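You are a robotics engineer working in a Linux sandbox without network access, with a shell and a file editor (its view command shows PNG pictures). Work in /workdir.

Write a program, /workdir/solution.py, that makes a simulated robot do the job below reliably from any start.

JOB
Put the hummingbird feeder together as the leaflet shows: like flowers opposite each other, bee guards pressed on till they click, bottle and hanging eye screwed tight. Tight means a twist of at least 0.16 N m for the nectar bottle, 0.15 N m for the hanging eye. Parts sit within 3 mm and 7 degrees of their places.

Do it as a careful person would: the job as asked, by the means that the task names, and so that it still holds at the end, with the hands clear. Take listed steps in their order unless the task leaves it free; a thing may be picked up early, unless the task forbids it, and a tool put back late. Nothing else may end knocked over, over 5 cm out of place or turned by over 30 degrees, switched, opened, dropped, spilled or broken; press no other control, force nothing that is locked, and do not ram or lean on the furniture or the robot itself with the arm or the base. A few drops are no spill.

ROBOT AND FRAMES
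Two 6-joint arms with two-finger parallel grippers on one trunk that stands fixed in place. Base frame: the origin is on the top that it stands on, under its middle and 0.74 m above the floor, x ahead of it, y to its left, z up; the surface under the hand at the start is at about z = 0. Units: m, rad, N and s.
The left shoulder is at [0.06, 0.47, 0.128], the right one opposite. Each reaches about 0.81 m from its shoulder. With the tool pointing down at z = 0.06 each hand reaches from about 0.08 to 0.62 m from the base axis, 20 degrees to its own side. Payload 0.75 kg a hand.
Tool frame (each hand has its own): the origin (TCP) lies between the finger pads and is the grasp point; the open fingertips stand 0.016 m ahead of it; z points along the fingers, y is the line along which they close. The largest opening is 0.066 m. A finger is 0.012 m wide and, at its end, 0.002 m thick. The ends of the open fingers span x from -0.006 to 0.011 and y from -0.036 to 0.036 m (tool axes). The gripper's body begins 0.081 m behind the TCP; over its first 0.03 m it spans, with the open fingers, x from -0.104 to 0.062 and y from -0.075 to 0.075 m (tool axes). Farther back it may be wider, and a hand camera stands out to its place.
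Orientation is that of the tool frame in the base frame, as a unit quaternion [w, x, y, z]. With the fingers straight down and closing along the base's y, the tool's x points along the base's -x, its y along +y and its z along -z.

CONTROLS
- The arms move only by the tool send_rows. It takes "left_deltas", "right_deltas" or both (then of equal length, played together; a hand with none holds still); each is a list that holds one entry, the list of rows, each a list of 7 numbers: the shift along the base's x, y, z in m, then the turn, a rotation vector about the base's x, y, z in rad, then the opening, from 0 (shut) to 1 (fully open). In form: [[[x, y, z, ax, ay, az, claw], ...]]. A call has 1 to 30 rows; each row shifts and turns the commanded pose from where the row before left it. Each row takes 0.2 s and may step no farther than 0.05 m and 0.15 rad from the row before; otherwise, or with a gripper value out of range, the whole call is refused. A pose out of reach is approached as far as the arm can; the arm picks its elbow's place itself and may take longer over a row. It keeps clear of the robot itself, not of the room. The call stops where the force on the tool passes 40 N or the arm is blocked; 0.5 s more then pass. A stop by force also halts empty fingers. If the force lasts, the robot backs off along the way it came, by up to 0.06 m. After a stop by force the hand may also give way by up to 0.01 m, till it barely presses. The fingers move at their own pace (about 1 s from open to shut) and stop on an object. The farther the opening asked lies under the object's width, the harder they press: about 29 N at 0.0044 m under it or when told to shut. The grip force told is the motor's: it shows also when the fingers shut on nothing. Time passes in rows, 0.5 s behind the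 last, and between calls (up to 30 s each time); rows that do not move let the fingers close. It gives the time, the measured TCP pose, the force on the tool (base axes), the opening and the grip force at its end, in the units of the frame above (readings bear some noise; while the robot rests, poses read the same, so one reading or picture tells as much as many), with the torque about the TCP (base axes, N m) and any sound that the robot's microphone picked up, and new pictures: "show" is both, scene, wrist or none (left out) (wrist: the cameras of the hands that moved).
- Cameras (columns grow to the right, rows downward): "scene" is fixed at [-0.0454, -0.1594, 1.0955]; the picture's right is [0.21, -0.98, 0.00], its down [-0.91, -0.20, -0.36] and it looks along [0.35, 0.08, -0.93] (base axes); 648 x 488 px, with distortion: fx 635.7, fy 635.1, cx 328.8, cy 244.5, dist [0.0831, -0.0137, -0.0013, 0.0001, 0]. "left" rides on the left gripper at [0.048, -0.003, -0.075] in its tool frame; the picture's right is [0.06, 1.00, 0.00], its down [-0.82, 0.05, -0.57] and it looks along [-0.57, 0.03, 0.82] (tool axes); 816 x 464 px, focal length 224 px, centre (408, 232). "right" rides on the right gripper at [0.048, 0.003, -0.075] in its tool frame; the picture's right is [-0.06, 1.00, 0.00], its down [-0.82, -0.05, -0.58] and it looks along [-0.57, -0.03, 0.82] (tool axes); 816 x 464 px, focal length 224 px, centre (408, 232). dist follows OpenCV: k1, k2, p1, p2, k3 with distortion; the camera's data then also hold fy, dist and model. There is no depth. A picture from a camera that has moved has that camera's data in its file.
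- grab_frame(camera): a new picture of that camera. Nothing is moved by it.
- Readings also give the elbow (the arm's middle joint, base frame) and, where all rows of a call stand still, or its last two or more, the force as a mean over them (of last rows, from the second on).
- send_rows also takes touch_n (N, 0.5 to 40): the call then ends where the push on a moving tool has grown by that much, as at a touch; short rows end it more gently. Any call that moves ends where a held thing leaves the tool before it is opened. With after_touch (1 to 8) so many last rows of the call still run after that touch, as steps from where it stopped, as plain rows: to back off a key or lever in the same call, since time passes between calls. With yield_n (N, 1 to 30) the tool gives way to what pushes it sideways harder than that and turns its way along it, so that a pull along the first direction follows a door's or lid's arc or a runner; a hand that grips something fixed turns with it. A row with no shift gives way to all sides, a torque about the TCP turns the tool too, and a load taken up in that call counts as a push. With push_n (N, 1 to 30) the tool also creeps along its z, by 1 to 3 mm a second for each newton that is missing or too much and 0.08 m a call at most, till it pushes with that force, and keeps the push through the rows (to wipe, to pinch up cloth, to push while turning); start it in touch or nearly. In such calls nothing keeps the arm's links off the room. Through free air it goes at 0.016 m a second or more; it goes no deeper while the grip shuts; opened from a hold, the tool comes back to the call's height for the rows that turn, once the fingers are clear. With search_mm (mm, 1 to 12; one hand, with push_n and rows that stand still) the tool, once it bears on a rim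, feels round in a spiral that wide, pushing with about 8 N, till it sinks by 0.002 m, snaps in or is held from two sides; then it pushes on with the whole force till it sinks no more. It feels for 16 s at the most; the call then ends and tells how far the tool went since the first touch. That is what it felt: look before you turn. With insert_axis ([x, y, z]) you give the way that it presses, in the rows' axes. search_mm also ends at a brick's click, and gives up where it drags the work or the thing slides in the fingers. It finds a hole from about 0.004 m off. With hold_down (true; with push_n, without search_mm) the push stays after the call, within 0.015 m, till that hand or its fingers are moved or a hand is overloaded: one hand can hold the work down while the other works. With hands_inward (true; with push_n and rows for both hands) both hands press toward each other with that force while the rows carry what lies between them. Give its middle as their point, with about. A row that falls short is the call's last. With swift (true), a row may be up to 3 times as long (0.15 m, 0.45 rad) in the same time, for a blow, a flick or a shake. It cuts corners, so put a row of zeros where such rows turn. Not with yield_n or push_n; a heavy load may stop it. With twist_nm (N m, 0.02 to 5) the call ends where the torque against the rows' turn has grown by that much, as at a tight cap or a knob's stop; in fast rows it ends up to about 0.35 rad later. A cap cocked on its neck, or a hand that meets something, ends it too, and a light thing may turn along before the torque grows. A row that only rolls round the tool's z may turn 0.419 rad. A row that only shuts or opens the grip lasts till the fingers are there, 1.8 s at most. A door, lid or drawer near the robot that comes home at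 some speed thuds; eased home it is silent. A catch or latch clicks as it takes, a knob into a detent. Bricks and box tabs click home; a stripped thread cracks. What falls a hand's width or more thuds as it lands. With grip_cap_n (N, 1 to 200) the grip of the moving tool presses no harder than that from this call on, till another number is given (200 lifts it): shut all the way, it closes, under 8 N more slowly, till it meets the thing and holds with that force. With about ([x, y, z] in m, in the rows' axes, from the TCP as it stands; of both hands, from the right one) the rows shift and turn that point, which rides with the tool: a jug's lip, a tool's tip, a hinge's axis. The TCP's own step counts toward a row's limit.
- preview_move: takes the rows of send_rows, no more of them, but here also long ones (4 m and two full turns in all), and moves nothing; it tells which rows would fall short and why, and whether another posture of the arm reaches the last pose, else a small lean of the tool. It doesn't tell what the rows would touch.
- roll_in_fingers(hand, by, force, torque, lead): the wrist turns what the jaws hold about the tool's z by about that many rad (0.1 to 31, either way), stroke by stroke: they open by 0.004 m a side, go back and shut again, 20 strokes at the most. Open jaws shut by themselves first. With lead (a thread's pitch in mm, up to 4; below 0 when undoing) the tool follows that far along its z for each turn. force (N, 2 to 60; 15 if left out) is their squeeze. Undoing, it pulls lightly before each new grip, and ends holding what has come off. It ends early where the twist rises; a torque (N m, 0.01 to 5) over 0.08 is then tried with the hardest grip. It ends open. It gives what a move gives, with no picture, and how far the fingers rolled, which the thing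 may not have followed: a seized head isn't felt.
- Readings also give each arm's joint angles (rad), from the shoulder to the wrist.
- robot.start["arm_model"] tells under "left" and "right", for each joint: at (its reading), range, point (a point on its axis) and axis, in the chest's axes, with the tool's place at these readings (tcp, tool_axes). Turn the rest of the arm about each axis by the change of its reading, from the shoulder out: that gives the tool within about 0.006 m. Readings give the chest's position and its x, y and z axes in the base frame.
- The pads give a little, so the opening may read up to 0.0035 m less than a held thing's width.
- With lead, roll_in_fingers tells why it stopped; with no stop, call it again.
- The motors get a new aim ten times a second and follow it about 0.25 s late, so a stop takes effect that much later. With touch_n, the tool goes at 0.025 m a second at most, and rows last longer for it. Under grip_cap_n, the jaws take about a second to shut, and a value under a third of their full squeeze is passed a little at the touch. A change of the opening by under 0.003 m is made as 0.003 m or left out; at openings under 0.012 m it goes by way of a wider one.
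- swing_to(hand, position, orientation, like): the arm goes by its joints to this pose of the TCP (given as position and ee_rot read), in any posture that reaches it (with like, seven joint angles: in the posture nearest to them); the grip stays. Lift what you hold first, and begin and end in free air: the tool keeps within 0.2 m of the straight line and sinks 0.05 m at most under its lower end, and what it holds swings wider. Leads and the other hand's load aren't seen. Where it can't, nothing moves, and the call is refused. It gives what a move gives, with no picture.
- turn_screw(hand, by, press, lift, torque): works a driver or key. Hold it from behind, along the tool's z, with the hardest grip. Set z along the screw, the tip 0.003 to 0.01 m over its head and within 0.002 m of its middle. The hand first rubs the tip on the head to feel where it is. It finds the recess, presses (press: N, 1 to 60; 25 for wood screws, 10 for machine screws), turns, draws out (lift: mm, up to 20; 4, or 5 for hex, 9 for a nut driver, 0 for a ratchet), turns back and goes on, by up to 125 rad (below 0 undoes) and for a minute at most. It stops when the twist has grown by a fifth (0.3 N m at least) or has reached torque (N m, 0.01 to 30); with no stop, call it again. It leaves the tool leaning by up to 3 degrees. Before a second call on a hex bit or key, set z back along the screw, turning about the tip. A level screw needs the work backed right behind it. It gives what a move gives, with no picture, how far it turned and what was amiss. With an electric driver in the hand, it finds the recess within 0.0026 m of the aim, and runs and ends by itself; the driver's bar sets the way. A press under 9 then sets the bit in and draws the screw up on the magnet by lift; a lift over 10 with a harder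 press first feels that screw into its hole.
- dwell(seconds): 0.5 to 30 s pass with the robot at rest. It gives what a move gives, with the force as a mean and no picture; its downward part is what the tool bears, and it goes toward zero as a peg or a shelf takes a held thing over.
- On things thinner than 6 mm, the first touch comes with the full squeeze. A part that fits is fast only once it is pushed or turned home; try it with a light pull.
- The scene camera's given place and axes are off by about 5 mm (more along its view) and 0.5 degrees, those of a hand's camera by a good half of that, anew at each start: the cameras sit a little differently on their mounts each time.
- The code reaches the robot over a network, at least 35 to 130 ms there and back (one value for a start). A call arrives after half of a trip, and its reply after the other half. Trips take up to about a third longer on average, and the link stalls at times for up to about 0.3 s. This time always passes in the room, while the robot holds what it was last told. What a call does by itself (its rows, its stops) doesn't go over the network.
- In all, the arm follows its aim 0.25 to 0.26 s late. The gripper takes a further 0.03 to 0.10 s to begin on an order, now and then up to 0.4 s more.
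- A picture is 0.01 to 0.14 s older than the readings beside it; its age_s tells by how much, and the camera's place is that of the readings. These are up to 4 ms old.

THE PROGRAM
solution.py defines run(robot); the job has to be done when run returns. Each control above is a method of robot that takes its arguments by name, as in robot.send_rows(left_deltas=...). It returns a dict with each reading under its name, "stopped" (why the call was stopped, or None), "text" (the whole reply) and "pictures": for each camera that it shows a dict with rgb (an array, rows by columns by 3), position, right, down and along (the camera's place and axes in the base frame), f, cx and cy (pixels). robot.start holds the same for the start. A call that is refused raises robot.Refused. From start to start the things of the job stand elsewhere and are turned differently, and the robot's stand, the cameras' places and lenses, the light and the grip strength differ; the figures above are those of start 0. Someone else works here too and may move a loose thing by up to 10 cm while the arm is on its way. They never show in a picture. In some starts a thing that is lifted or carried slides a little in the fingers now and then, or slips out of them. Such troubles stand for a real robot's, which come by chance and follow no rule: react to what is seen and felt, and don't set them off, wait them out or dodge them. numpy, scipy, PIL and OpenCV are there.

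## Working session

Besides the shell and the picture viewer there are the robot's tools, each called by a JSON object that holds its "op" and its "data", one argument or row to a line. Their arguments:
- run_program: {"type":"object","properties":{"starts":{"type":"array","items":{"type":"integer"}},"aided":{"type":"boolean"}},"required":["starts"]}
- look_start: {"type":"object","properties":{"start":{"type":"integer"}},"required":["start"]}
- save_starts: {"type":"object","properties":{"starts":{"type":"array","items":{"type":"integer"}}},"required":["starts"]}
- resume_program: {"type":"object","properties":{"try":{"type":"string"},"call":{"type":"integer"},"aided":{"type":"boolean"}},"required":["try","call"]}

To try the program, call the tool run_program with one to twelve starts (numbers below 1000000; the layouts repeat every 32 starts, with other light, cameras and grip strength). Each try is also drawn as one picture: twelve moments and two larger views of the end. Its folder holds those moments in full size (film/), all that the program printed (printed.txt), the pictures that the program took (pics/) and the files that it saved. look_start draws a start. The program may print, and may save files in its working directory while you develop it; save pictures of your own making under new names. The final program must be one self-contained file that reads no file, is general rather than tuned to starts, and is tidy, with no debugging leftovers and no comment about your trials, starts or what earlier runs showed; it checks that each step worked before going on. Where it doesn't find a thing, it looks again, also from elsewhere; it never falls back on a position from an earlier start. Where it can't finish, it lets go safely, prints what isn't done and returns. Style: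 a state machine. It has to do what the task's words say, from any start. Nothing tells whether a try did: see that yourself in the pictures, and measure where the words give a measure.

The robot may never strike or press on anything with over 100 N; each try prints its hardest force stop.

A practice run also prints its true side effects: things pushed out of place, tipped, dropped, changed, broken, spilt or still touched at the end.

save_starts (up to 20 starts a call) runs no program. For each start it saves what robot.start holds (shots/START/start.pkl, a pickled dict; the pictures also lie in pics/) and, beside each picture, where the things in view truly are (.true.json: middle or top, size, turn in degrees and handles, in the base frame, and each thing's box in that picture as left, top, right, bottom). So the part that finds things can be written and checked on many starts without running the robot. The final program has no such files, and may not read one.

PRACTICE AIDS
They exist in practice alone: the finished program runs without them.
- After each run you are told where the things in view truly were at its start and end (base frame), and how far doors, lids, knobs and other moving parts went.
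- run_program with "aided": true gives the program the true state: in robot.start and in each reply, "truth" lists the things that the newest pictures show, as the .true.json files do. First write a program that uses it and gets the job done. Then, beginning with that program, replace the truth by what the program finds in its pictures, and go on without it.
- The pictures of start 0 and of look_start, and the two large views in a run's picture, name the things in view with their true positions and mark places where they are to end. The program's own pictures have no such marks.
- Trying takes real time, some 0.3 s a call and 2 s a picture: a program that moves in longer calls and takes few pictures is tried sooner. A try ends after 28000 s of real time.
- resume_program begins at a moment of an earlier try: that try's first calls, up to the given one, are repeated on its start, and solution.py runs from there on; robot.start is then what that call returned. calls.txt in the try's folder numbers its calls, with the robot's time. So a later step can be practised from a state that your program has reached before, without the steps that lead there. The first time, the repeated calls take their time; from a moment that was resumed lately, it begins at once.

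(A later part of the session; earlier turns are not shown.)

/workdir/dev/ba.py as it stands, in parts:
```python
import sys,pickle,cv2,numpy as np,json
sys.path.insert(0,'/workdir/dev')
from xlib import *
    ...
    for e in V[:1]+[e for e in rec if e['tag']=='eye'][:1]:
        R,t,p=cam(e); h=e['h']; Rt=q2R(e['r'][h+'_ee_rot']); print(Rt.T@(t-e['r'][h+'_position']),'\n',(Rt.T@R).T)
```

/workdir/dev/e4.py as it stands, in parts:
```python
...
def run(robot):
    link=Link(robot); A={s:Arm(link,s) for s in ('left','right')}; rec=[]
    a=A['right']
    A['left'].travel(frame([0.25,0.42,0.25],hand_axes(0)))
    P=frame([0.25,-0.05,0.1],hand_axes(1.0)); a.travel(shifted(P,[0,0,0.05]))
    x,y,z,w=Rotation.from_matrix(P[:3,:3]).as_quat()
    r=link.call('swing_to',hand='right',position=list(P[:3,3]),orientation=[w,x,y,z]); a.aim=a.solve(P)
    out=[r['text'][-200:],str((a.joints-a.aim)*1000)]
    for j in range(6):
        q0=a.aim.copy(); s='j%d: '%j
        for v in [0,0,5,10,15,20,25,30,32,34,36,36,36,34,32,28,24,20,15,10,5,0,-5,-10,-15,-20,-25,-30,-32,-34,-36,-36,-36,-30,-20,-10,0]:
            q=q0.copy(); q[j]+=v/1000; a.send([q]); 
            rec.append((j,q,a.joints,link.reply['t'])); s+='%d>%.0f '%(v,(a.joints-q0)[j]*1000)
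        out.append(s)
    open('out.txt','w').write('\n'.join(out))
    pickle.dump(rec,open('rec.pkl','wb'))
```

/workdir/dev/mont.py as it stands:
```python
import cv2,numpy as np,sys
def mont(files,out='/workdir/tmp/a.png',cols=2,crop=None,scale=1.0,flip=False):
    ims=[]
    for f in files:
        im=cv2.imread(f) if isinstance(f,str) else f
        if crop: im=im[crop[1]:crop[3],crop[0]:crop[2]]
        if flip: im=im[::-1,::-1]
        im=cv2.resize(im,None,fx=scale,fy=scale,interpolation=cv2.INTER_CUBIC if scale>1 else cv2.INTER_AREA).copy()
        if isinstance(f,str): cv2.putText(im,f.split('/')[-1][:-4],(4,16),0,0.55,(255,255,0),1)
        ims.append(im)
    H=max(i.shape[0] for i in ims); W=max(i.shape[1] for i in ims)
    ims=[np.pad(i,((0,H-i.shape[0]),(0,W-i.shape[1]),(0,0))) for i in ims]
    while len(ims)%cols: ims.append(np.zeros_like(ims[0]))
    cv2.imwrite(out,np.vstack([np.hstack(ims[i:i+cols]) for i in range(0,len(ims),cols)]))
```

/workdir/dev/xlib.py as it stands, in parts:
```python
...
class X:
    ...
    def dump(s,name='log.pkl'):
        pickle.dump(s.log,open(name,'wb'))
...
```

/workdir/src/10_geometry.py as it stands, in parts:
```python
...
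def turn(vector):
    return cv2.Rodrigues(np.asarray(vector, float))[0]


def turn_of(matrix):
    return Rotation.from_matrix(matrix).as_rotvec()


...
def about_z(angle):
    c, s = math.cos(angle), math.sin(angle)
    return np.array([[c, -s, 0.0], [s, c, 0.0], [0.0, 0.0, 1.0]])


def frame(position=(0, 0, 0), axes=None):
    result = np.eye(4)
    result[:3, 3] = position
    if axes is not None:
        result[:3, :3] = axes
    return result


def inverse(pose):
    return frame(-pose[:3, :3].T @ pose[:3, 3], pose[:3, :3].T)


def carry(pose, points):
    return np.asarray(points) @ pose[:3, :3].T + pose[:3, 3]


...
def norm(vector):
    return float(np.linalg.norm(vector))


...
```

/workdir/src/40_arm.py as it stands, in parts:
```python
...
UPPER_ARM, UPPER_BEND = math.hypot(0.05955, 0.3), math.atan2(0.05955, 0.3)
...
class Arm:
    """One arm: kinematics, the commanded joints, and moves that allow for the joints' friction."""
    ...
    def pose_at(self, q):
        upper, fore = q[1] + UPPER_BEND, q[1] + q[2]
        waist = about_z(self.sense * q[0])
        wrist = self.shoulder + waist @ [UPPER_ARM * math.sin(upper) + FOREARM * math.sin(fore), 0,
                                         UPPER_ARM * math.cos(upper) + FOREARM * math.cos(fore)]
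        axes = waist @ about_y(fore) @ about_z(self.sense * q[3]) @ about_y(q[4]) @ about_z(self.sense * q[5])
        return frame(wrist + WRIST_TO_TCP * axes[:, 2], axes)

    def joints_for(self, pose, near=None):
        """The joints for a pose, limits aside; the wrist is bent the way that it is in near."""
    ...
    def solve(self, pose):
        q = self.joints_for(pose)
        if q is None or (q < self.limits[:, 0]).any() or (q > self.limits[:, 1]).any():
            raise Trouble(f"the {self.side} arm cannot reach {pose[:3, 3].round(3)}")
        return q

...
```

```bash
cd /workdir
cd dev; python3 - <<'E'
from mont import *
import json
rows=[]
for name in ['feeder base','white flower','pink flower','bee guard','ant moat','nectar bottle','hanging eye']:
    t=[]
    for s in range(32):
        best=None
        for h in ('right','left'):
            for o in json.load(open(f'../shots/{s}/pics/000_{h}.true.json'))['things']:
                if o['name']==name and 'box' in o:
                    b=o['box']; a=min(b[2]-b[0],b[3]-b[1])
                    if b[0]>0 and b[1]>0 and b[2]<815 and (best is None or a>best[0]): best=(a,h,b)
        if best is None: t.append(np.zeros((96,96,3),np.uint8)); continue
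        a,h,b=best; im=cv2.imread(f'../shots/{s}/pics/000_{h}.png'); c=((b[0]+b[2])/2,(b[1]+b[3])/2); r=int(max(b[2]-b[0],b[3]-b[1])*1.3)+6
        t.append(cv2.resize(cv2.getRectSubPix(im,(r,r),c),(96,96),interpolation=cv2.INTER_LINEAR))
    rows+= [np.hstack(t[:16]),np.hstack(t[16:])]
cv2.imwrite('../tmp/a.png',np.vstack(rows))
E
```

```text
(no output)
```

View /workdir/tmp/a.png

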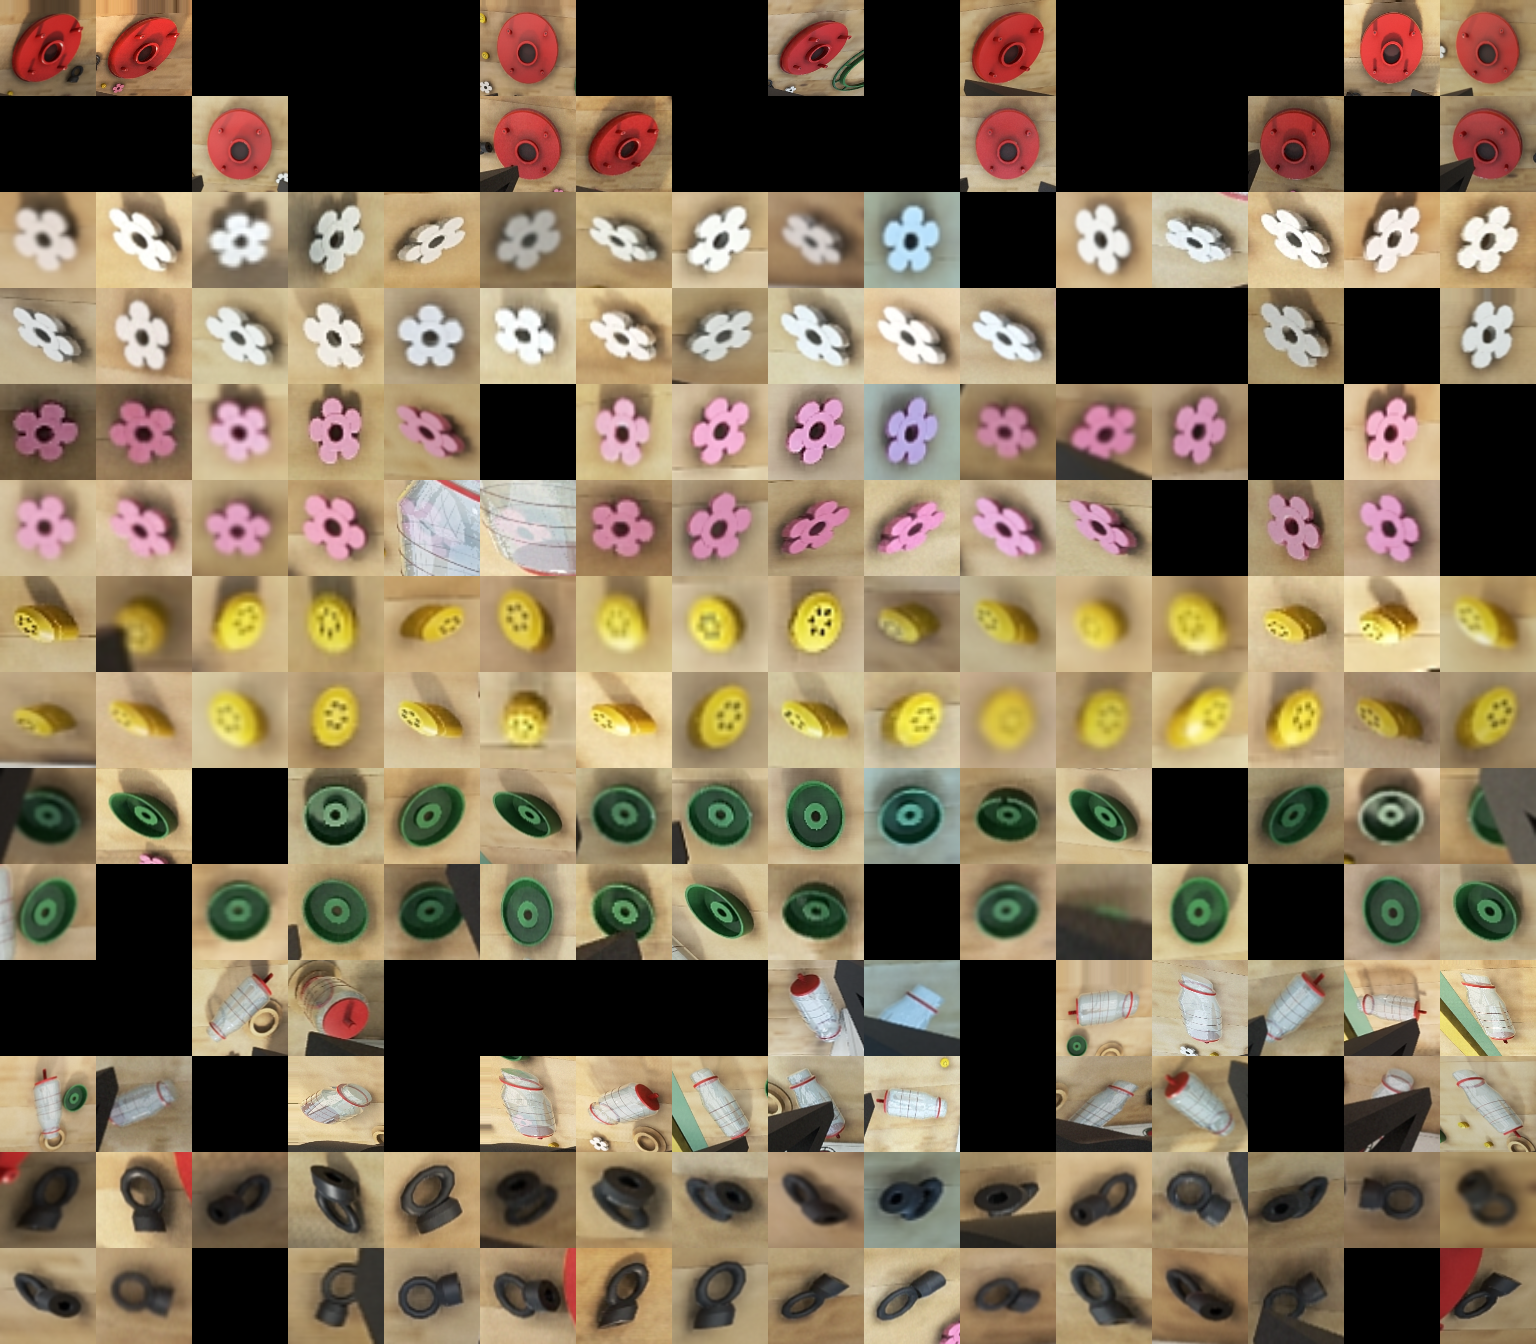

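```bash
cd /workdir; cat > src/20_vision.py <<'E'


# ------------------------------------------------------------------ vision

WOOD = np.array([190.0, 157.0, 116.0], np.float32)


def ramp(value, low, high):
    return np.clip((value - low) / (high - low), 0.0, 1.0)


def tints(rgb):
    r, g, b = rgb[..., 0], rgb[..., 1], rgb[..., 2]
    return (r - g) / (r + g + 12), (g - b) / (g + b + 12), rgb.max(axis=-1)


def likeness(colour, rgb):
    """How much (0 to 1) white-balanced pixels look like the named colour."""
    warm, sallow, bright = tints(rgb)
    if colour == "red":
        return ramp(warm - 0.5 * np.abs(sallow), 0.13, 0.33)
    if colour == "green":
        return ramp(warm, 0.02, -0.14)
    if colour == "yellow":
        return ramp(sallow - 0.7 * np.abs(warm), 0.17, 0.33)
    if colour == "pink":
        return ramp(warm - 1.5 * sallow, 0.0, 0.2) * ramp(sallow + 0.3 * (0.3 - warm), 0.1, 0.04) * ramp(warm, 0.5, 0.4)
    if colour == "white":
        return ramp(np.abs(warm) + np.abs(sallow), 0.17, 0.08) * ramp(bright, 70, 110)
    if colour == "black":
        return ramp(bright, 115, 75) * ramp(np.abs(warm) + np.abs(sallow), 0.24, 0.12)
    return 1 - ramp(np.abs(warm - 0.09) + np.abs(sallow - 0.15), 0.08, 0.18)


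class Shape:
    """A part as its colour, convex solids whose union makes its outline, and rims of dark holes."""

    def __init__(self, colour, solids, holes=()):
        self.colour, self.solids, self.holes = colour, solids, holes


def circle(radius, z, centre=(0.0, 0.0), count=48):
    a = np.linspace(0, 2 * math.pi, count, endpoint=False)
    return np.stack([centre[0] + radius * np.cos(a), centre[1] + radius * np.sin(a), np.full(count, z)], axis=1)


def lathe(profile, centre=(0.0, 0.0), count=48):
    return np.vstack([circle(radius, z, centre, count) for radius, z in profile])


class View:
    """One picture with the camera's pose, white-balanced on the table's wood."""

    def __init__(self, picture, camera):
        self.camera, self.focal = camera, picture["f"]
        self.middle = np.array([picture["cx"], picture["cy"]]) - 0.5
        rgb = np.asarray(picture["rgb"], np.float32)
        self.size = np.array(rgb.shape[1::-1])
        self.rgb = cv2.GaussianBlur(rgb, (0, 0), 0.6) * (WOOD / self.wood_in(rgb))
        self.hidden = np.zeros(rgb.shape[:2], np.uint8)

    def wood_in(self, rgb):
        v, u = np.mgrid[2:rgb.shape[0]:6, 2:rgb.shape[1]:6]
        pixels, spots = rgb[v, u].reshape(-1, 3), self.on_level(np.stack([u.ravel(), v.ravel()], 1), 0.0)
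        warm, sallow, bright = tints(pixels)
        keep = ((np.abs(spots[:, 0] - 0.3) < 0.35) & (np.abs(spots[:, 1]) < 0.55) & (bright > 75)
                & (np.abs(warm - 0.06) < 0.14) & (sallow > -0.06) & (sallow < 0.35))
        return np.median(pixels[keep], axis=0) if keep.sum() > 200 else WOOD

    def project(self, points):
        local = (np.asarray(points) - self.camera[:3, 3]) @ self.camera[:3, :3]
        return self.focal * local[..., :2] / np.maximum(local[..., 2:], 0.004) + self.middle

    def rays(self, pixels):
        flat = (np.asarray(pixels, float) - self.middle) / self.focal
        return np.concatenate([flat, np.ones(flat.shape[:-1] + (1,))], axis=-1) @ self.camera[:3, :3].T

    def on_level(self, pixels, z):
        rays = self.rays(pixels)
        return self.camera[:3, 3] + rays * (z - self.camera[2, 3]) / np.minimum(rays[..., 2:], -1e-6)

    def sample(self, pixels, image=None):
        grid = pixels.astype(np.float32)
        return cv2.remap(self.rgb if image is None else image, grid[..., 0], grid[..., 1], cv2.INTER_LINEAR,
                         borderMode=cv2.BORDER_REPLICATE)

    def marked(self, mask, pixels):
        """Whether pixels lie in the mask or outside of the picture."""
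        whole = np.round(pixels).astype(int)
        inside = np.clip(whole, 0, self.size - 1)
        return (mask[inside[..., 1], inside[..., 0]] > 0) | (whole != inside).any(axis=-1)

    def outline_of(self, solids, pose):
        mask = np.zeros_like(self.hidden)
        for solid in solids:
            hull = cv2.convexHull(np.clip(self.project(carry(pose, solid)), -4000, 4000).astype(np.float32))
            cv2.fillConvexPoly(mask, np.round(hull[:, 0] * 16).astype(np.int32), 1, shift=4)
        return mask

    def hide(self, solids, pose, margin=2):
        self.hidden |= cv2.dilate(self.outline_of(solids, pose), np.ones((2 * margin + 1,) * 2, np.uint8))

    def contour(self, shape, pose):
        """Visible points of the shape's outline and hole rims, their normals in the picture, and which are rims."""
        mask = self.outline_of(shape.solids, pose)
        points, normals, rims = [], [], []
        for solid, is_rim in [(s, False) for s in shape.solids] + [(h, True) for h in shape.holes]:
            flat = np.clip(self.project(carry(pose, solid)), -4000, 4000)
            corner = cv2.convexHull(flat.astype(np.float32), returnPoints=False)[:, 0]
            after = np.roll(corner, -1)
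            sides = flat[after] - flat[corner]
            lengths = np.linalg.norm(sides, axis=1) + 1e-9
            ends = np.cumsum(lengths)
            marks = np.linspace(0, ends[-1], int(np.clip(ends[-1] / 2.5, 10, 200)), endpoint=False)
            side = np.searchsorted(ends, marks, side="right")
            share = (1 - (ends[side] - marks) / lengths[side])[:, None]
            point = solid[corner[side]] * (1 - share) + solid[after[side]] * share
            normal = sides[side][:, ::-1] * [1, -1] / lengths[side, None]
            where = self.project(carry(pose, point))
            normal *= np.sign(np.sum(normal * (where - flat[corner].mean(axis=0)), axis=1))[:, None]
            seen = ~(self.marked(self.hidden, where + 2 * normal) | self.marked(self.hidden, where - 2 * normal))
            if not is_rim:
                seen &= ~self.marked(mask, where + 1.8 * normal)
            points.append(point[seen])
            normals.append(normal[seen])
            rims.append(np.full(seen.sum(), is_rim))
        return np.vstack(points), np.vstack(normals), np.concatenate(rims)

    def edges(self, colour, where, normals, rims, reach):
        """How far along the normals the picture's edges lie, and whether one was found."""
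        span = 5
        steps = np.arange(-2 * reach - span - 2, 2 * reach + span + 3) / 2
        line = where[:, None] + steps[:, None] * normals[:, None]
        rgb = self.sample(line)
        like, light = likeness(colour, rgb), np.log(rgb.max(axis=-1) + 15)
        signal = np.where(rims[:, None], -1.6 * light, like)
        total = np.cumsum(np.pad(signal, ((0, 0), (1, 0))), axis=1)
        k = np.arange(span + 2, len(steps) - span - 2)
        drop = (total[:, k] - total[:, k - span] - total[:, k + span + 1] + total[:, k + 1]) / span
        drop = np.where(rims[:, None], drop * like[:, k + span], drop)
        blocked = self.marked(self.hidden, line)
        drop *= ~(blocked[:, k - span] | blocked[:, k + span])
        best = np.argmax(drop * np.exp(-0.5 * (steps[k] / (1.2 * reach)) ** 2), axis=1)
        rows = np.arange(len(where))
        found, centre = drop[rows, best] > 0.25, k[best]
        window = rgb[rows[:, None], centre[:, None] + np.arange(-span, span + 1)]
        inner, outer = window[:, :2].mean(axis=1), window[:, -2:].mean(axis=1)
        contrast = np.sum((inner - outer) ** 2, axis=1)
        mix = np.clip(np.einsum("nsc,nc->ns", window - outer[:, None], inner - outer) / (contrast[:, None] + 1), 0, 1)
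        return steps[centre] + (mix.sum(axis=1) - span - 0.5) / 2, found & (contrast > 150)


class Fit:
    """A pose with the share of the visible contour that agrees with it, and how much of it was visible."""

    def __init__(self, pose, agreement=0.0, points=0, spread=None):
        self.pose, self.agreement, self.points, self.spread = pose, agreement, points, spread

    def good(self, agreement=0.55, points=16):
        return self.agreement >= agreement and self.points >= points


def fit(view, shape, guess, doubt, reaches=(8, 4, 2, 2), prior=None):
    """Moves a shape onto the picture's edges. doubt: sigmas of its shift and turn, in its own axes, about prior."""
    pose, prior = guess, guess if prior is None else prior
    weight = np.diag(1 / np.square(doubt))
    for reach in reaches:
        points, normals, rims = view.contour(shape, pose)
        if len(points) < 6:
            return Fit(guess)
        where = view.project(carry(pose, points))
        offsets, found = view.edges(shape.colour, where, normals, rims, reach)
        if found.sum() < 5:
            return Fit(guess, 0.0, len(points))
        target = (where + offsets[:, None] * normals)[found]
        model, normal = points[found], normals[found]
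        for scale in (reach, reach / 2, reach / 3):
            now = view.project(carry(pose, model))
            miss = np.sum((target - now) * normal, axis=1)
            moves = [np.broadcast_to(axis, model.shape) for axis in np.eye(3)] + [np.cross(a, model) for a in np.eye(3)]
            slope = np.stack([np.sum((view.project(carry(pose, model + 1e-5 * m)) - now) * normal, axis=1) / 1e-5
                              for m in moves], axis=1)
            trust = 0.5 / (1 + (miss / scale) ** 2) ** 2
            back = inverse(pose) @ prior
            gain = slope.T @ (slope * trust[:, None]) + weight
            change = np.linalg.solve(gain, slope.T @ (trust * miss) + weight @ np.r_[back[:3, 3], turn_of(back[:3, :3])])
            pose = pose @ frame(change[:3], turn(change[3:]))
    miss = np.sum((target - view.project(carry(pose, model))) * normal, axis=1)
    return Fit(pose, float(np.sum(np.abs(miss) < 1.2)) / len(points), len(points), np.linalg.inv(gain))
E
cat > dev/lib.py <<'E'
import glob,pickle,json,sys
sys.path.insert(0,'/workdir/dev')
from mont import mont
for _f in sorted(glob.glob('/workdir/src/[0-8]*.py')): exec(compile(open(_f).read(),_f,'exec'))
np.set_printoptions(precision=4, suppress=True, linewidth=200)
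from scipy.optimize import least_squares
def campose(p): return frame(p['position'],Rotation.from_matrix(np.array([p['right'],p['down'],p['along']]).T).as_matrix())
def toolpose(r,h):
    w,x,y,z=r[h+'_ee_rot']; return frame(r[h+'_position'],Rotation.from_quat([x,y,z,w]).as_matrix())
def draw(view,items,scale=2,pad=25,box=None):
    im=cv2.resize(np.clip(view.rgb,0,255).astype(np.uint8)[:,:,::-1],None,fx=scale,fy=scale,interpolation=cv2.INTER_CUBIC); U=[]
    for shape,pose in items:
        P,n,r=view.contour(shape,pose); u=view.project(carry(pose,P)); U.append(u)
        for w in u: cv2.circle(im,tuple(np.round((w+.5)*scale*8-4).astype(int)),5,(255,255,0),-1,cv2.LINE_AA,3)
    U=np.vstack(U)
    if box is None:
        if not len(U): return im[:50,:50]
        box=np.r_[np.maximum(U.min(0)-pad,0),U.max(0)+pad]
    b=(np.array(box)*scale).astype(int); return im[b[1]:b[3],b[0]:b[2]]
def sq(im,n=380):
    s=n/max(im.shape[:2]); return cv2.resize(im,None,fx=s,fy=s,interpolation=cv2.INTER_AREA if s<1 else cv2.INTER_CUBIC)
def refine_shape(make,s0,free,views,poses,doubt,reaches=(4,3,2,2),sig=3.0):
    """views with poses; optimise shape params (mm). Correspondences by nearest model vertex pairs."""
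    s=dict(s0)
    for reach in reaches:
        sh=make(s); H=np.zeros((len(free),)*2); g=np.zeros(len(free))
        for i,v in enumerate(views):
            f=fit(v,sh,poses[i],doubt,(reach,2)); poses[i]=f.pose
            if not f.good(0.4): continue
            P,n,r=v.contour(sh,f.pose); u=v.project(carry(f.pose,P)); o,ok=v.edges(sh.colour,u,n,r,reach)
            P,n,u,o=P[ok],n[ok],u[ok],o[ok]
            allv=np.vstack(list(sh.solids)+list(sh.holes)); k=np.argmin(((P[:,None]-allv[None])**2).sum(-1),1)
            J=[]
            for nm in free:
                s2=make(dict(s,**{nm:s[nm]+0.01})); d=(np.vstack(list(s2.solids)+list(s2.holes))-allv)[k]
                J.append(np.sum((v.project(carry(f.pose,P+d))-u)*n,1)/0.01)
            mv=[np.broadcast_to(a,P.shape) for a in np.eye(3)]+[np.cross(a,P) for a in np.eye(3)]
            Jp=np.stack([np.sum((v.project(carry(f.pose,P+1e-5*m))-u)*n,1)/1e-5 for m in mv],1); J=np.stack(J,1)
            w=1/(1+(o/(reach/2))**2)**2
            A=np.linalg.inv(Jp.T@(Jp*w[:,None])+np.diag(1/np.square(doubt))); Bm=J.T@(Jp*w[:,None])
            H+=J.T@(J*w[:,None])-Bm@A@Bm.T; g+=J.T@(w*o)-Bm@A@(Jp.T@(w*o))
        d=np.linalg.solve(H+np.eye(len(free))/sig**2,g+np.array([s0[n]-s[n] for n in free])/sig**2)
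        for nm,x in zip(free,d): s[nm]+=x
    sd=np.sqrt(np.diag(np.linalg.inv(H+np.eye(len(free))/sig**2)))
    print({n:'%.2f+-%.2f'%(s[n],e) for n,e in zip(free,sd)})
    return s
E
cat > dev/g1.py <<'E'
from lib import *
def make(s):
    s={k:v/1000 for k,v in s.items()}
    C=[(s['rs']*math.cos(a),s['rs']*math.sin(a)) for a in np.radians([45,135,225,315])]
    return Shape('red',[lathe([(.076,s['f0']),(.076,s['f1'])],count=72),lathe([(s['rb'],s['f1']),(s['rb'],s['hb']),(s['rt'],s['ht'])],count=72),lathe([(s['rco'],s['ht']),(s['rco'],s['hc'])])]+[lathe([(s['sr'],s['ht']),(s['sr'],.054),(s['sr']-.001,.055)],c,16) for c in C],
      [circle(s['rci'],s['hc'])]+[circle(s['dot'],.055,c,12) for c in C])
s0=dict(f0=6,f1=10,rb=71.5,hb=28,rt=69,ht=34,rco=24,hc=47,rci=19.5,rs=53,sr=4,dot=1.8)
if __name__=='__main__':
  views=[];poses=[];meta=[]
  for st in (4,7,27):
    for e in pickle.load(open(f'../runs/006_start{st}/rec.pkl','rb')):
        p=e['r']['pictures'][e['h']]; v=View(p,campose(p)); o=[o for o in e['r']['truth'] if o['name']=='feeder base'][0]
        v.hide([np.array([[.008,y*.032,.017],[-.008,y*.032,.017],[.016,y*.035,-.03],[-.03,y*.03,-.06],[.025,y*.09,-.05],[-.03,y*.09,-.06]]) for y in (-1,1)],toolpose(e['r'],e['h']),5)
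        T=frame([*o['centre'][:2],0],about_z(np.radians(o['yaw'])))
        f=fit(v,make(s0),T,[.02,.02,.02,.05,.05,.03],(25,16,10,6,4,3,2))
        views.append(v); poses.append(f.pose); meta.append((st,e,T,f.agreement))
  print(np.round([m[3] for m in meta],2))
  s=refine_shape(make,s0,list(s0),views,poses,[.02,.02,.02,.1,.1,.1],(4,3,3,2,2,2))
  F=[fit(v,make(s),p,[.02,.02,.02,.1,.1,.1],(3,2,2)) for v,p in zip(views,poses)]
  print(np.round([f.agreement for f in F],2))
  pickle.dump([(m[0],m[1]['h'],m[1]['r'][m[1]['h']+'_joint angles'],toolpose(m[1]['r'],m[1]['h']),v.camera,m[2],f.pose,f.agreement,f.spread) for m,v,f in zip(meta,views,F)],open('../tmp/basefits.pkl','wb'))
  mont([sq(draw(views[i],[(make(s),F[i].pose)])) for i in (1,3,7,19,21,37,45,53,67,71,85,91)],cols=4)
E
cd dev; time python3 g1.py
```

```text
[0.97 0.99 0.98 0.95 0.97 0.93 0.98 0.92 0.96 0.97 1.   0.98 0.97 0.89 0.99 0.95 0.98 0.97 1.   0.98 0.98 0.93 1.   0.98 0.99 0.9  0.95 0.99 0.92 0.93 0.99 0.96 0.96 0.97 0.98 0.91 0.99 0.89 0.97
 0.96 0.98 0.89 0.97 0.91 0.95 0.95 1.   0.88 0.97 0.97 0.97 0.96 0.98 0.99 0.98 0.97 0.98 0.97 0.99 0.97 0.97 1.   1.   0.94 0.99 0.96 0.99 0.92 0.98 0.95 0.99 0.97 0.95 0.97 0.94 0.93 0.97 0.87
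 0.97 0.96 0.98 0.99 0.97 0.96 0.99 0.94 0.97 0.95 0.95 0.93 0.98 0.98 0.96 0.99 0.99 0.92]
{'f0': '5.27+-0.28', 'f1': '17.58+-0.14', 'rb': '74.13+-0.05', 'hb': '24.23+-0.17', 'rt': '69.99+-0.09', 'ht': '33.23+-0.18', 'rco': '24.00+-3.00', 'hc': '46.76+-0.05', 'rci': '19.61+-0.02', 'rs': '53.55+-0.04', 'sr': '4.09+-0.05', 'dot': '1.57+-0.01'}
[0.99 0.99 0.97 0.96 0.97 0.94 0.97 0.92 0.99 1.   0.99 0.98 0.98 0.92 0.98 0.96 0.96 0.94 0.95 0.95 1.   0.86 0.97 0.99 0.99 0.95 0.99 0.99 0.97 0.94 0.97 0.94 0.99 1.   0.98 0.94 0.97 0.92 0.98
 0.96 0.97 0.89 0.99 0.93 0.99 0.96 0.99 0.92 0.91 0.96 0.98 1.   0.99 0.96 0.98 0.97 0.99 0.98 0.97 0.94 1.   0.96 1.   0.95 0.98 0.94 0.97 0.93 0.99 0.95 0.98 0.94 1.   0.97 0.96 0.93 0.93 0.88
 0.96 0.93 0.99 0.98 1.   0.96 0.99 0.97 0.97 0.92 1.   0.98 0.99 0.97 1.   0.97 0.98 0.92]
real	0m28.122s
user	0m26.777s
sys	0m0.989s
```

View /workdir/tmp/a.png

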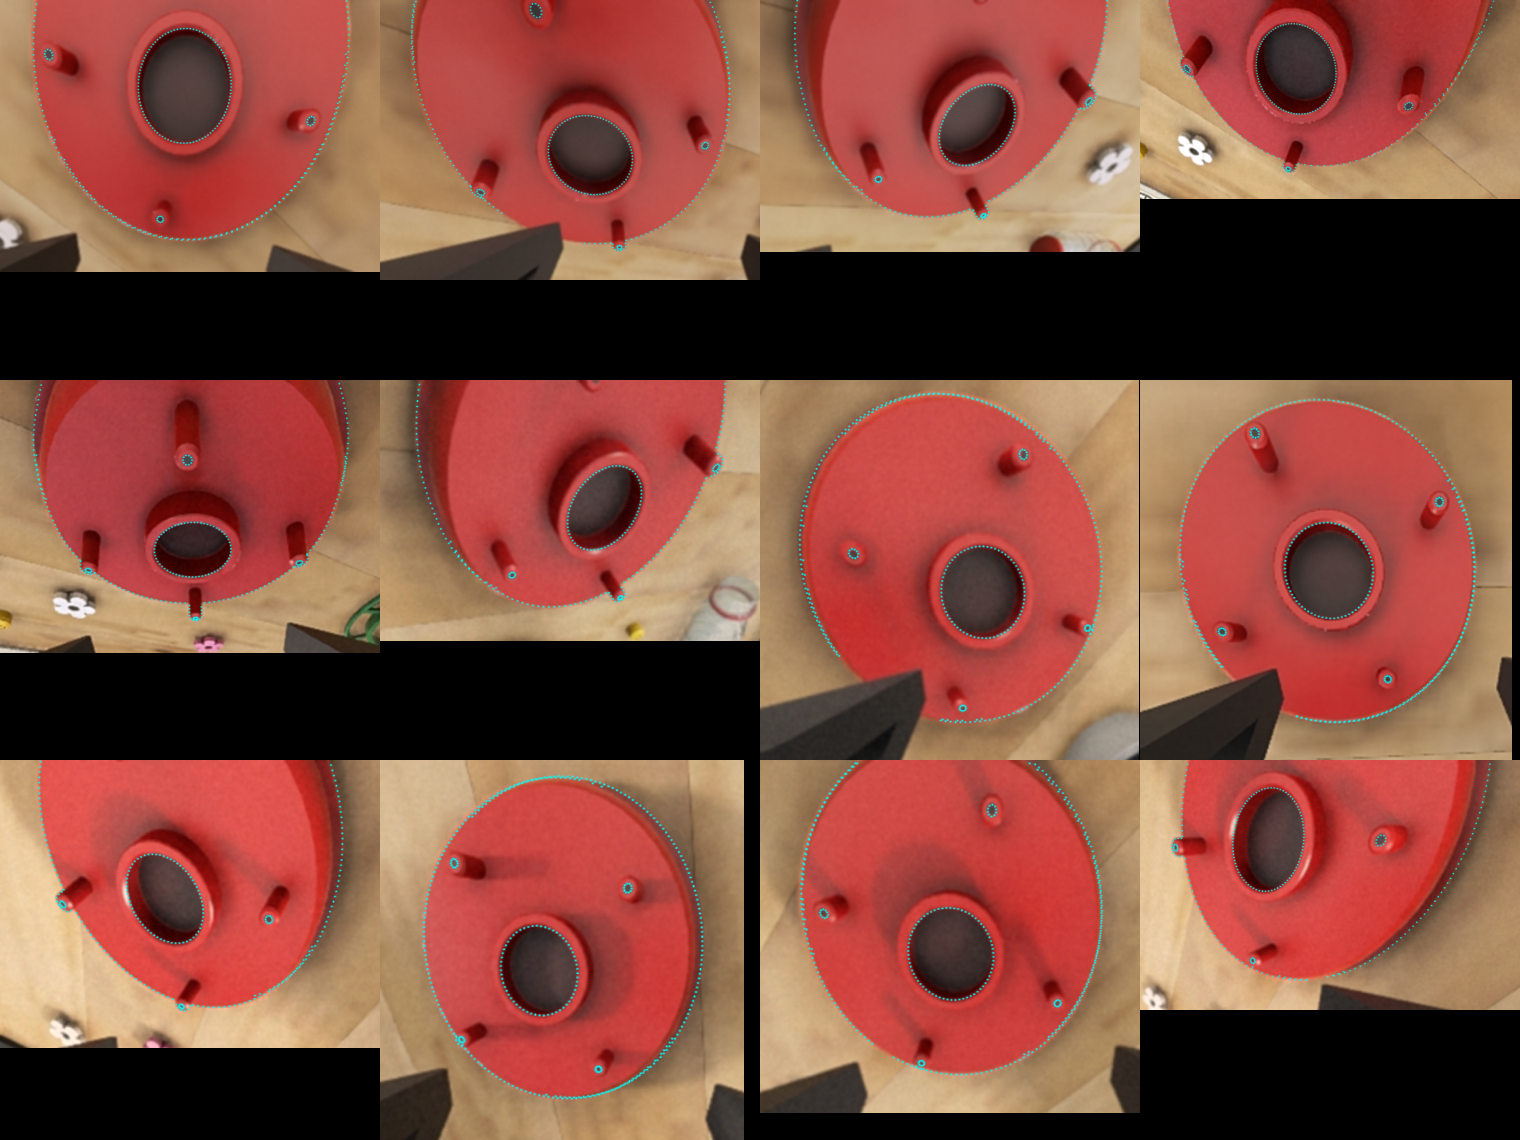

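```bash
cd /workdir/dev; cat > g2.py <<'E'
from g1 import *
s0=dict(f0=6,f1=10,rb=72,hb=25,rt=68,ht=34,rco=23.5,hc=47,rci=19,rs=52,sr=4,dot=1.6)
FING=[np.array([[.008,y*.032,.017],[-.008,y*.032,.017],[.016,y*.035,-.03],[-.03,y*.03,-.06],[.025,y*.09,-.05],[-.03,y*.09,-.06]]) for y in (-1,1)]
views=[];poses=[]
old={9:([-1.3,2.1,1.7],[16,-12,.6]),10:([1.6,-1.2,.2],[25.7,-8.4,1]),11:([1.1,-.6,.3],[25.7,-6.1,2.6]),5:([-.5,3,-.9],[6.7,-6.4,4.1])}
V=[e for e in pickle.load(open('../runs/005_start0/rec.pkl','rb')) if e['tag'] in('base','side')]
for i,(w,t) in old.items():
    e=V[i]; p=e['r']['pictures']['right']; C=campose(p); v=View(p,frame(C[:3,3]+np.array(t)/1000,turn(np.radians(w))@C[:3,:3])); v.hide(FING,v.camera@inverse(C)@toolpose(e['r'],'right'),5)
    f=fit(v,make(s0),frame([.303,-.023,0],about_z(np.radians(95))),[.02]*3+[.1]*3,(8,6,4,3,2)); views.append(v); poses.append(f.pose)
s=refine_shape(make,s0,['f0','f1','hb','rco','ht','hc','rt'],views,poses,[.02]*3+[.1]*3,(4,3,3,2,2,2))
mont([sq(draw(v,[(make(s),p)],3),700) for v,p in zip(views[:2],poses)])
D=pickle.load(open('../tmp/basefits.pkl','rb')); out=[]; k=0
for st in (4,7,27):
    for e in pickle.load(open(f'../runs/006_start{st}/rec.pkl','rb')):
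        p=e['r']['pictures'][e['h']]; v=View(p,campose(p)); v.hide(FING,toolpose(e['r'],e['h']),5)
        f=fit(v,make(s),D[k][6],[.02]*3+[.1]*3,(6,4,3,2,2)); out.append(D[k][:6]+(f.pose,f.agreement,f.spread)); k+=1
print(np.round([o[7] for o in out],2).mean(), np.sqrt(np.diag(out[3][8]))*1000)
pickle.dump(out,open('../tmp/basefits2.pkl','wb'))
E
python3 g2.py; cat > g3.py <<'E'
from lib import *
class L: reply=pickle.load(open('../shots/0/start.pkl','rb'))
A={h:Arm(L,h) for h in ('left','right')}
D=pickle.load(open('../tmp/basefits2.pkl','rb'))
def grav(a,q):
    # gravity torque per joint for unit masses at hand centre / forearm
    out=[]
    def pts(q):
        P=a.pose_at(q); w=P[:3,3]-.2*P[:3,2]; e=a.shoulder[2]+UPPER_ARM*math.cos(q[1]+UPPER_BEND)
        return np.array([carry(P,[-.015,0,-.12])[2],(w[2]+e)/2])
    for j in range(6):
        d=np.zeros(6); d[j]=1e-5; out.append(-(pts(q+d)-pts(q))/1e-5)
    return np.array(out)@[1,.7]
for st in (4,7,27):
  for h in A:
    a=A[h]; d=[x for x in D if x[0]==st and x[1]==h]; Q=[a.joints_for(x[3]) for x in d]; G=[grav(a,q) for q in Q]
    def res(v,mode):
        r=[]
        for x,q,g in zip(d,Q,G):
            dq=v[:6]*(mode>0)+(v[15:21]*g if mode>1 else 0)+(v[21:27]*np.tanh(g/.003) if mode>2 else 0)
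            cam=a.pose_at(q+dq)@frame(v[6:9],turn(v[9:12]))@inverse(x[3])@x[4]
            E=inverse(x[5]@frame([v[12],v[13],0],about_z(v[14])))@cam@inverse(x[4])@x[6]
            r.append(np.r_[carry(E,[0,0,.04])-[0,0,.04],turn_of(E[:3,:3])*.1])
        return np.array(r)*1000
    for mode in (0,1,2,3):
        sg=np.r_[[.05]*6,[.003]*3,[.005]*3,.0005,.0005,.01,[.3]*6,[.03]*6]
        v=least_squares(lambda v:np.r_[res(v,mode).ravel(),v/sg*.7],np.zeros(27),x_scale=sg).x if mode else np.zeros(27)
        r=res(v,mode); print(st,h,mode,'rms mm',np.sqrt((r[:,:3]**2).mean(0)).round(1),'deg',(np.sqrt((r[:,3:]**2).mean(0))*.573).round(1),end=' ')
        if mode: print('dq',(v[:6]*1000).round(0),'cam',(v[6:9]*1000).round(1),(v[16:21]*1000).round(0) if mode>1 else '',(v[22:27]*1000).round(0) if mode>2 else '')
        else: print()
E
python3 g3.py | sed 's/  */ /g'
```

```text
{'f0': '6.02+-0.32', 'f1': '11.41+-0.38', 'hb': '28.77+-0.29', 'rco': '21.02+-1.04', 'ht': '33.83+-0.32', 'hc': '46.99+-0.16', 'rt': '68.56+-0.32'}
0.9258333333333333 [0.1119 0.1622 0.1841 3.8027 3.3917 4.154 ]
4 left 0 rms mm [2. 6.4 5.3] deg [2.6 2. 1.3] 
4 left 1 rms mm [0.4 0.2 0.4] deg [0.4 0.4 0.2] dq [ 22. 8. -5. -56. -10. 49.] cam [-0.5 1. 0.7] 
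4 left 2 rms mm [0.4 0.2 0.3] deg [0.4 0.4 0.3] dq [ 22. 9. 7. -56. -7. 48.] cam [-0.8 1. 2.1] [ -2. -40. 104. 134. 79.] 
4 left 3 rms mm [0.4 0.2 0.3] deg [0.4 0.4 0.3] dq [ 22. 7. 5. -56. -7. 48.] cam [-0.9 1. 2. ] [ -2. -40. 91. 137. -21.] [2. 2. 0. 0. 3.]
4 right 0 rms mm [2.9 7.3 6.6] deg [3.4 1.3 1.8] 
4 right 1 rms mm [0.4 0.4 0.7] deg [0.5 0.5 0.2] dq [ 15. 16. -7. -54. 10. -13.] cam [1.4 1.3 0.9] 
4 right 2 rms mm [0.4 0.5 0.6] deg [0.5 0.4 0.2] dq [ 16. 32. -20. -55. 12. -13.] cam [1. 1.1 1.2] [-20. 22. 51. 109. 118.] 
4 right 3 rms mm [0.4 0.5 0.7] deg [0.5 0.4 0.2] dq [ 16. 24. -17. -54. 11. -13.] cam [0.8 1.1 0.9] [-21. 27. 30. 102. 22.] [ 9. -6. 1. 0. 4.]
7 left 0 rms mm [5.1 2. 3.5] deg [0.8 1.5 0.5] 
7 left 1 rms mm [0.5 0.4 0.8] deg [0.4 0.4 0.2] dq [ 1. 8. -0. -18. 5. -14.] cam [ 2.5 0.3 -1.6] 
7 left 2 rms mm [0.5 0.3 0.7] deg [0.4 0.4 0.3] dq [ 1. 1. 30. -18. 5. -14.] cam [ 2.6 0.4 -1.1] [ 9. -74. 37. 41. -4.] 
7 left 3 rms mm [0.5 0.4 0.7] deg [0.4 0.4 0.3] dq [ 1. 1. 22. -18. 5. -15.] cam [ 2.7 0.4 -1.2] [ 8. -73. 55. 30. 11.] [ 0. 8. -1. -0. -0.]
7 right 0 rms mm [1.2 3.2 1.7] deg [1.2 0.7 2.5] 
7 right 1 rms mm [0.3 0.2 0.6] deg [0.3 0.6 0.1] dq [ 7. 4. 3. -16. -12. -31.] cam [ 0.3 -1.3 -4.7] 
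7 right 2 rms mm [0.4 0.3 0.6] deg [0.3 0.5 0.1] dq [ 8. 10. 26. -17. -10. -30.] cam [ 0.3 -1.4 -4.8] [ -5. -66. -6. 28. -66.] 
7 right 3 rms mm [0.4 0.3 0.6] deg [0.3 0.5 0.1] dq [ 8. 7. 20. -16. -9. -31.] cam [ 0.3 -1.4 -4.6] [ -4. -72. 70. 43. -29.] [ 2. 7. -2. -0. -3.]
27 left 0 rms mm [1.8 3.8 3.8] deg [0.7 0.8 0.5] 
27 left 1 rms mm [0.3 0.4 0.5] deg [0.4 0.5 0.3] dq [ -4. 0. 2. 4. 9. -12.] cam [-2.6 -0.9 2.6] 
27 left 2 rms mm [0.3 0.4 0.5] deg [0.4 0.5 0.3] dq [ -4. -0. 14. 3. 9. -11.] cam [-2.6 -0.8 3.1] [ -0. -26. 47. 35. 268.] 
27 left 3 rms mm [0.3 0.4 0.5] deg [0.4 0.5 0.3] dq [ -4. 0. 10. 3. 9. -12.] cam [-2.6 -0.8 2.7] [ -1. -23. 24. -8. 79.] [0. 3. 0. 1. 5.]
27 right 0 rms mm [3.1 3.1 7.1] deg [0.7 1.2 1.6] 
27 right 1 rms mm [0.2 0.2 0.4] deg [0.5 0.4 0.2] dq [ -5. -1. 7. 18. -14. 15.] cam [-2.6 0.9 6.1] 
27 right 2 rms mm [0.2 0.2 0.5] deg [0.5 0.4 0.2] dq [ -4. -3. 3. 17. -12. 15.] cam [-2.9 0.9 6.9] [ 1. 7. 81. 62. 45.] 
27 right 3 rms mm [0.2 0.2 0.5] deg [0.5 0.4 0.2] dq [ -4. -2. 2. 17. -12. 15.] cam [-2.9 0.9 6.9] [ 1. 6. 116. 69. 3.] [-1. 1. -1. -0. 1.]
```

View /workdir/tmp/a.png

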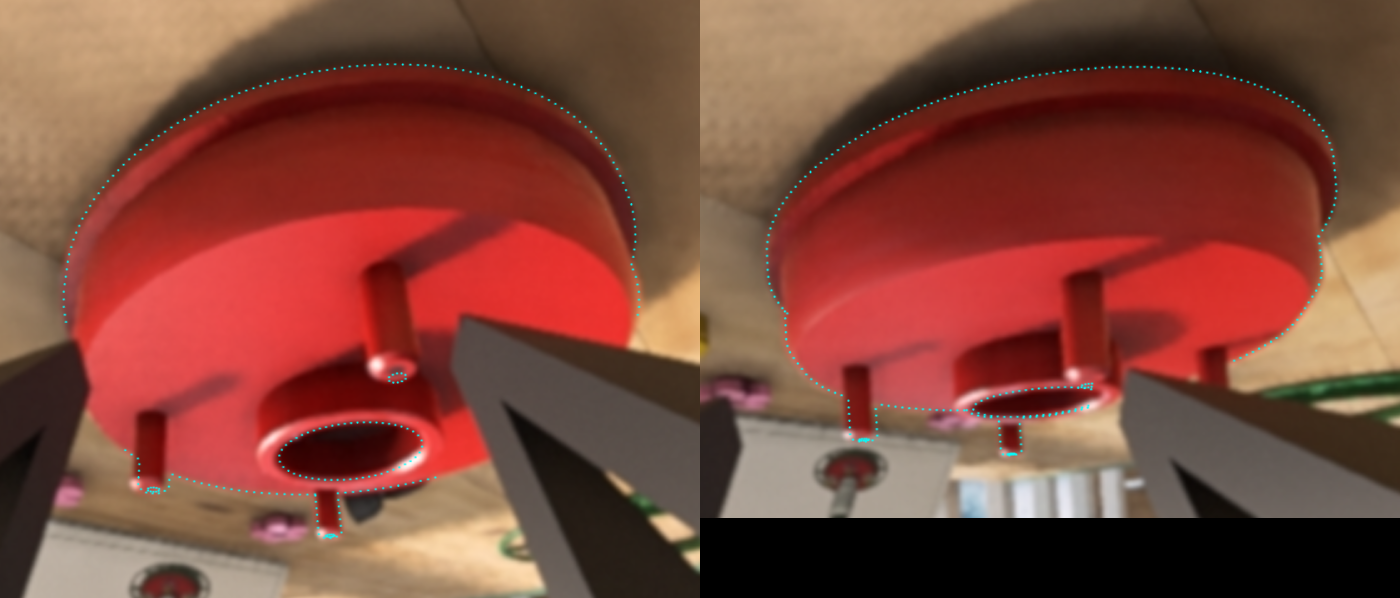

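```bash
cd /workdir
cd dev; python3 - <<'E'
from lib import *
R=[e for e in pickle.load(open('../runs/005_start0/rec.pkl','rb')) if e['tag'] in('op','ring')]
ims=[]
for e in (R[0],R[4],R[6],R[8]):
    p=e['r']['pictures']['left']; print(e['r']['left_gripper_width'],(inverse(toolpose(e['r'],'left'))@campose(p))[:3,3])
    im=cv2.resize((255*(p['rgb'][150:464,150:666,::-1]/255.)**.6).astype(np.uint8),None,fx=1.6,fy=1.6,interpolation=cv2.INTER_CUBIC)
    for x in range(150,666,50): cv2.line(im,(int((x-150)*1.6),0),(int((x-150)*1.6),8),(255,0,0)); cv2.putText(im,str(x),(int((x-150)*1.6),20),0,.4,(255,0,0))
    for y in range(200,464,50): cv2.line(im,(0,int((y-150)*1.6)),(8,int((y-150)*1.6)),(255,0,0)); cv2.putText(im,str(y),(10,int((y-150)*1.6)),0,.4,(255,0,0))
    ims.append(im)
mont(ims)
print([e['r']['left_gripper_width'] for e in R])
E
```

```text
0.066 [ 0.0473 -0.0024 -0.0757]
0.0401 [ 0.0469 -0.0023 -0.0756]
0.017 [ 0.047  -0.0022 -0.0756]
0.0 [ 0.0473 -0.0026 -0.0753]
[0.066, 0.066, 0.066, 0.053, 0.0401, 0.0259, 0.017, 0.0079, 0.0]
```

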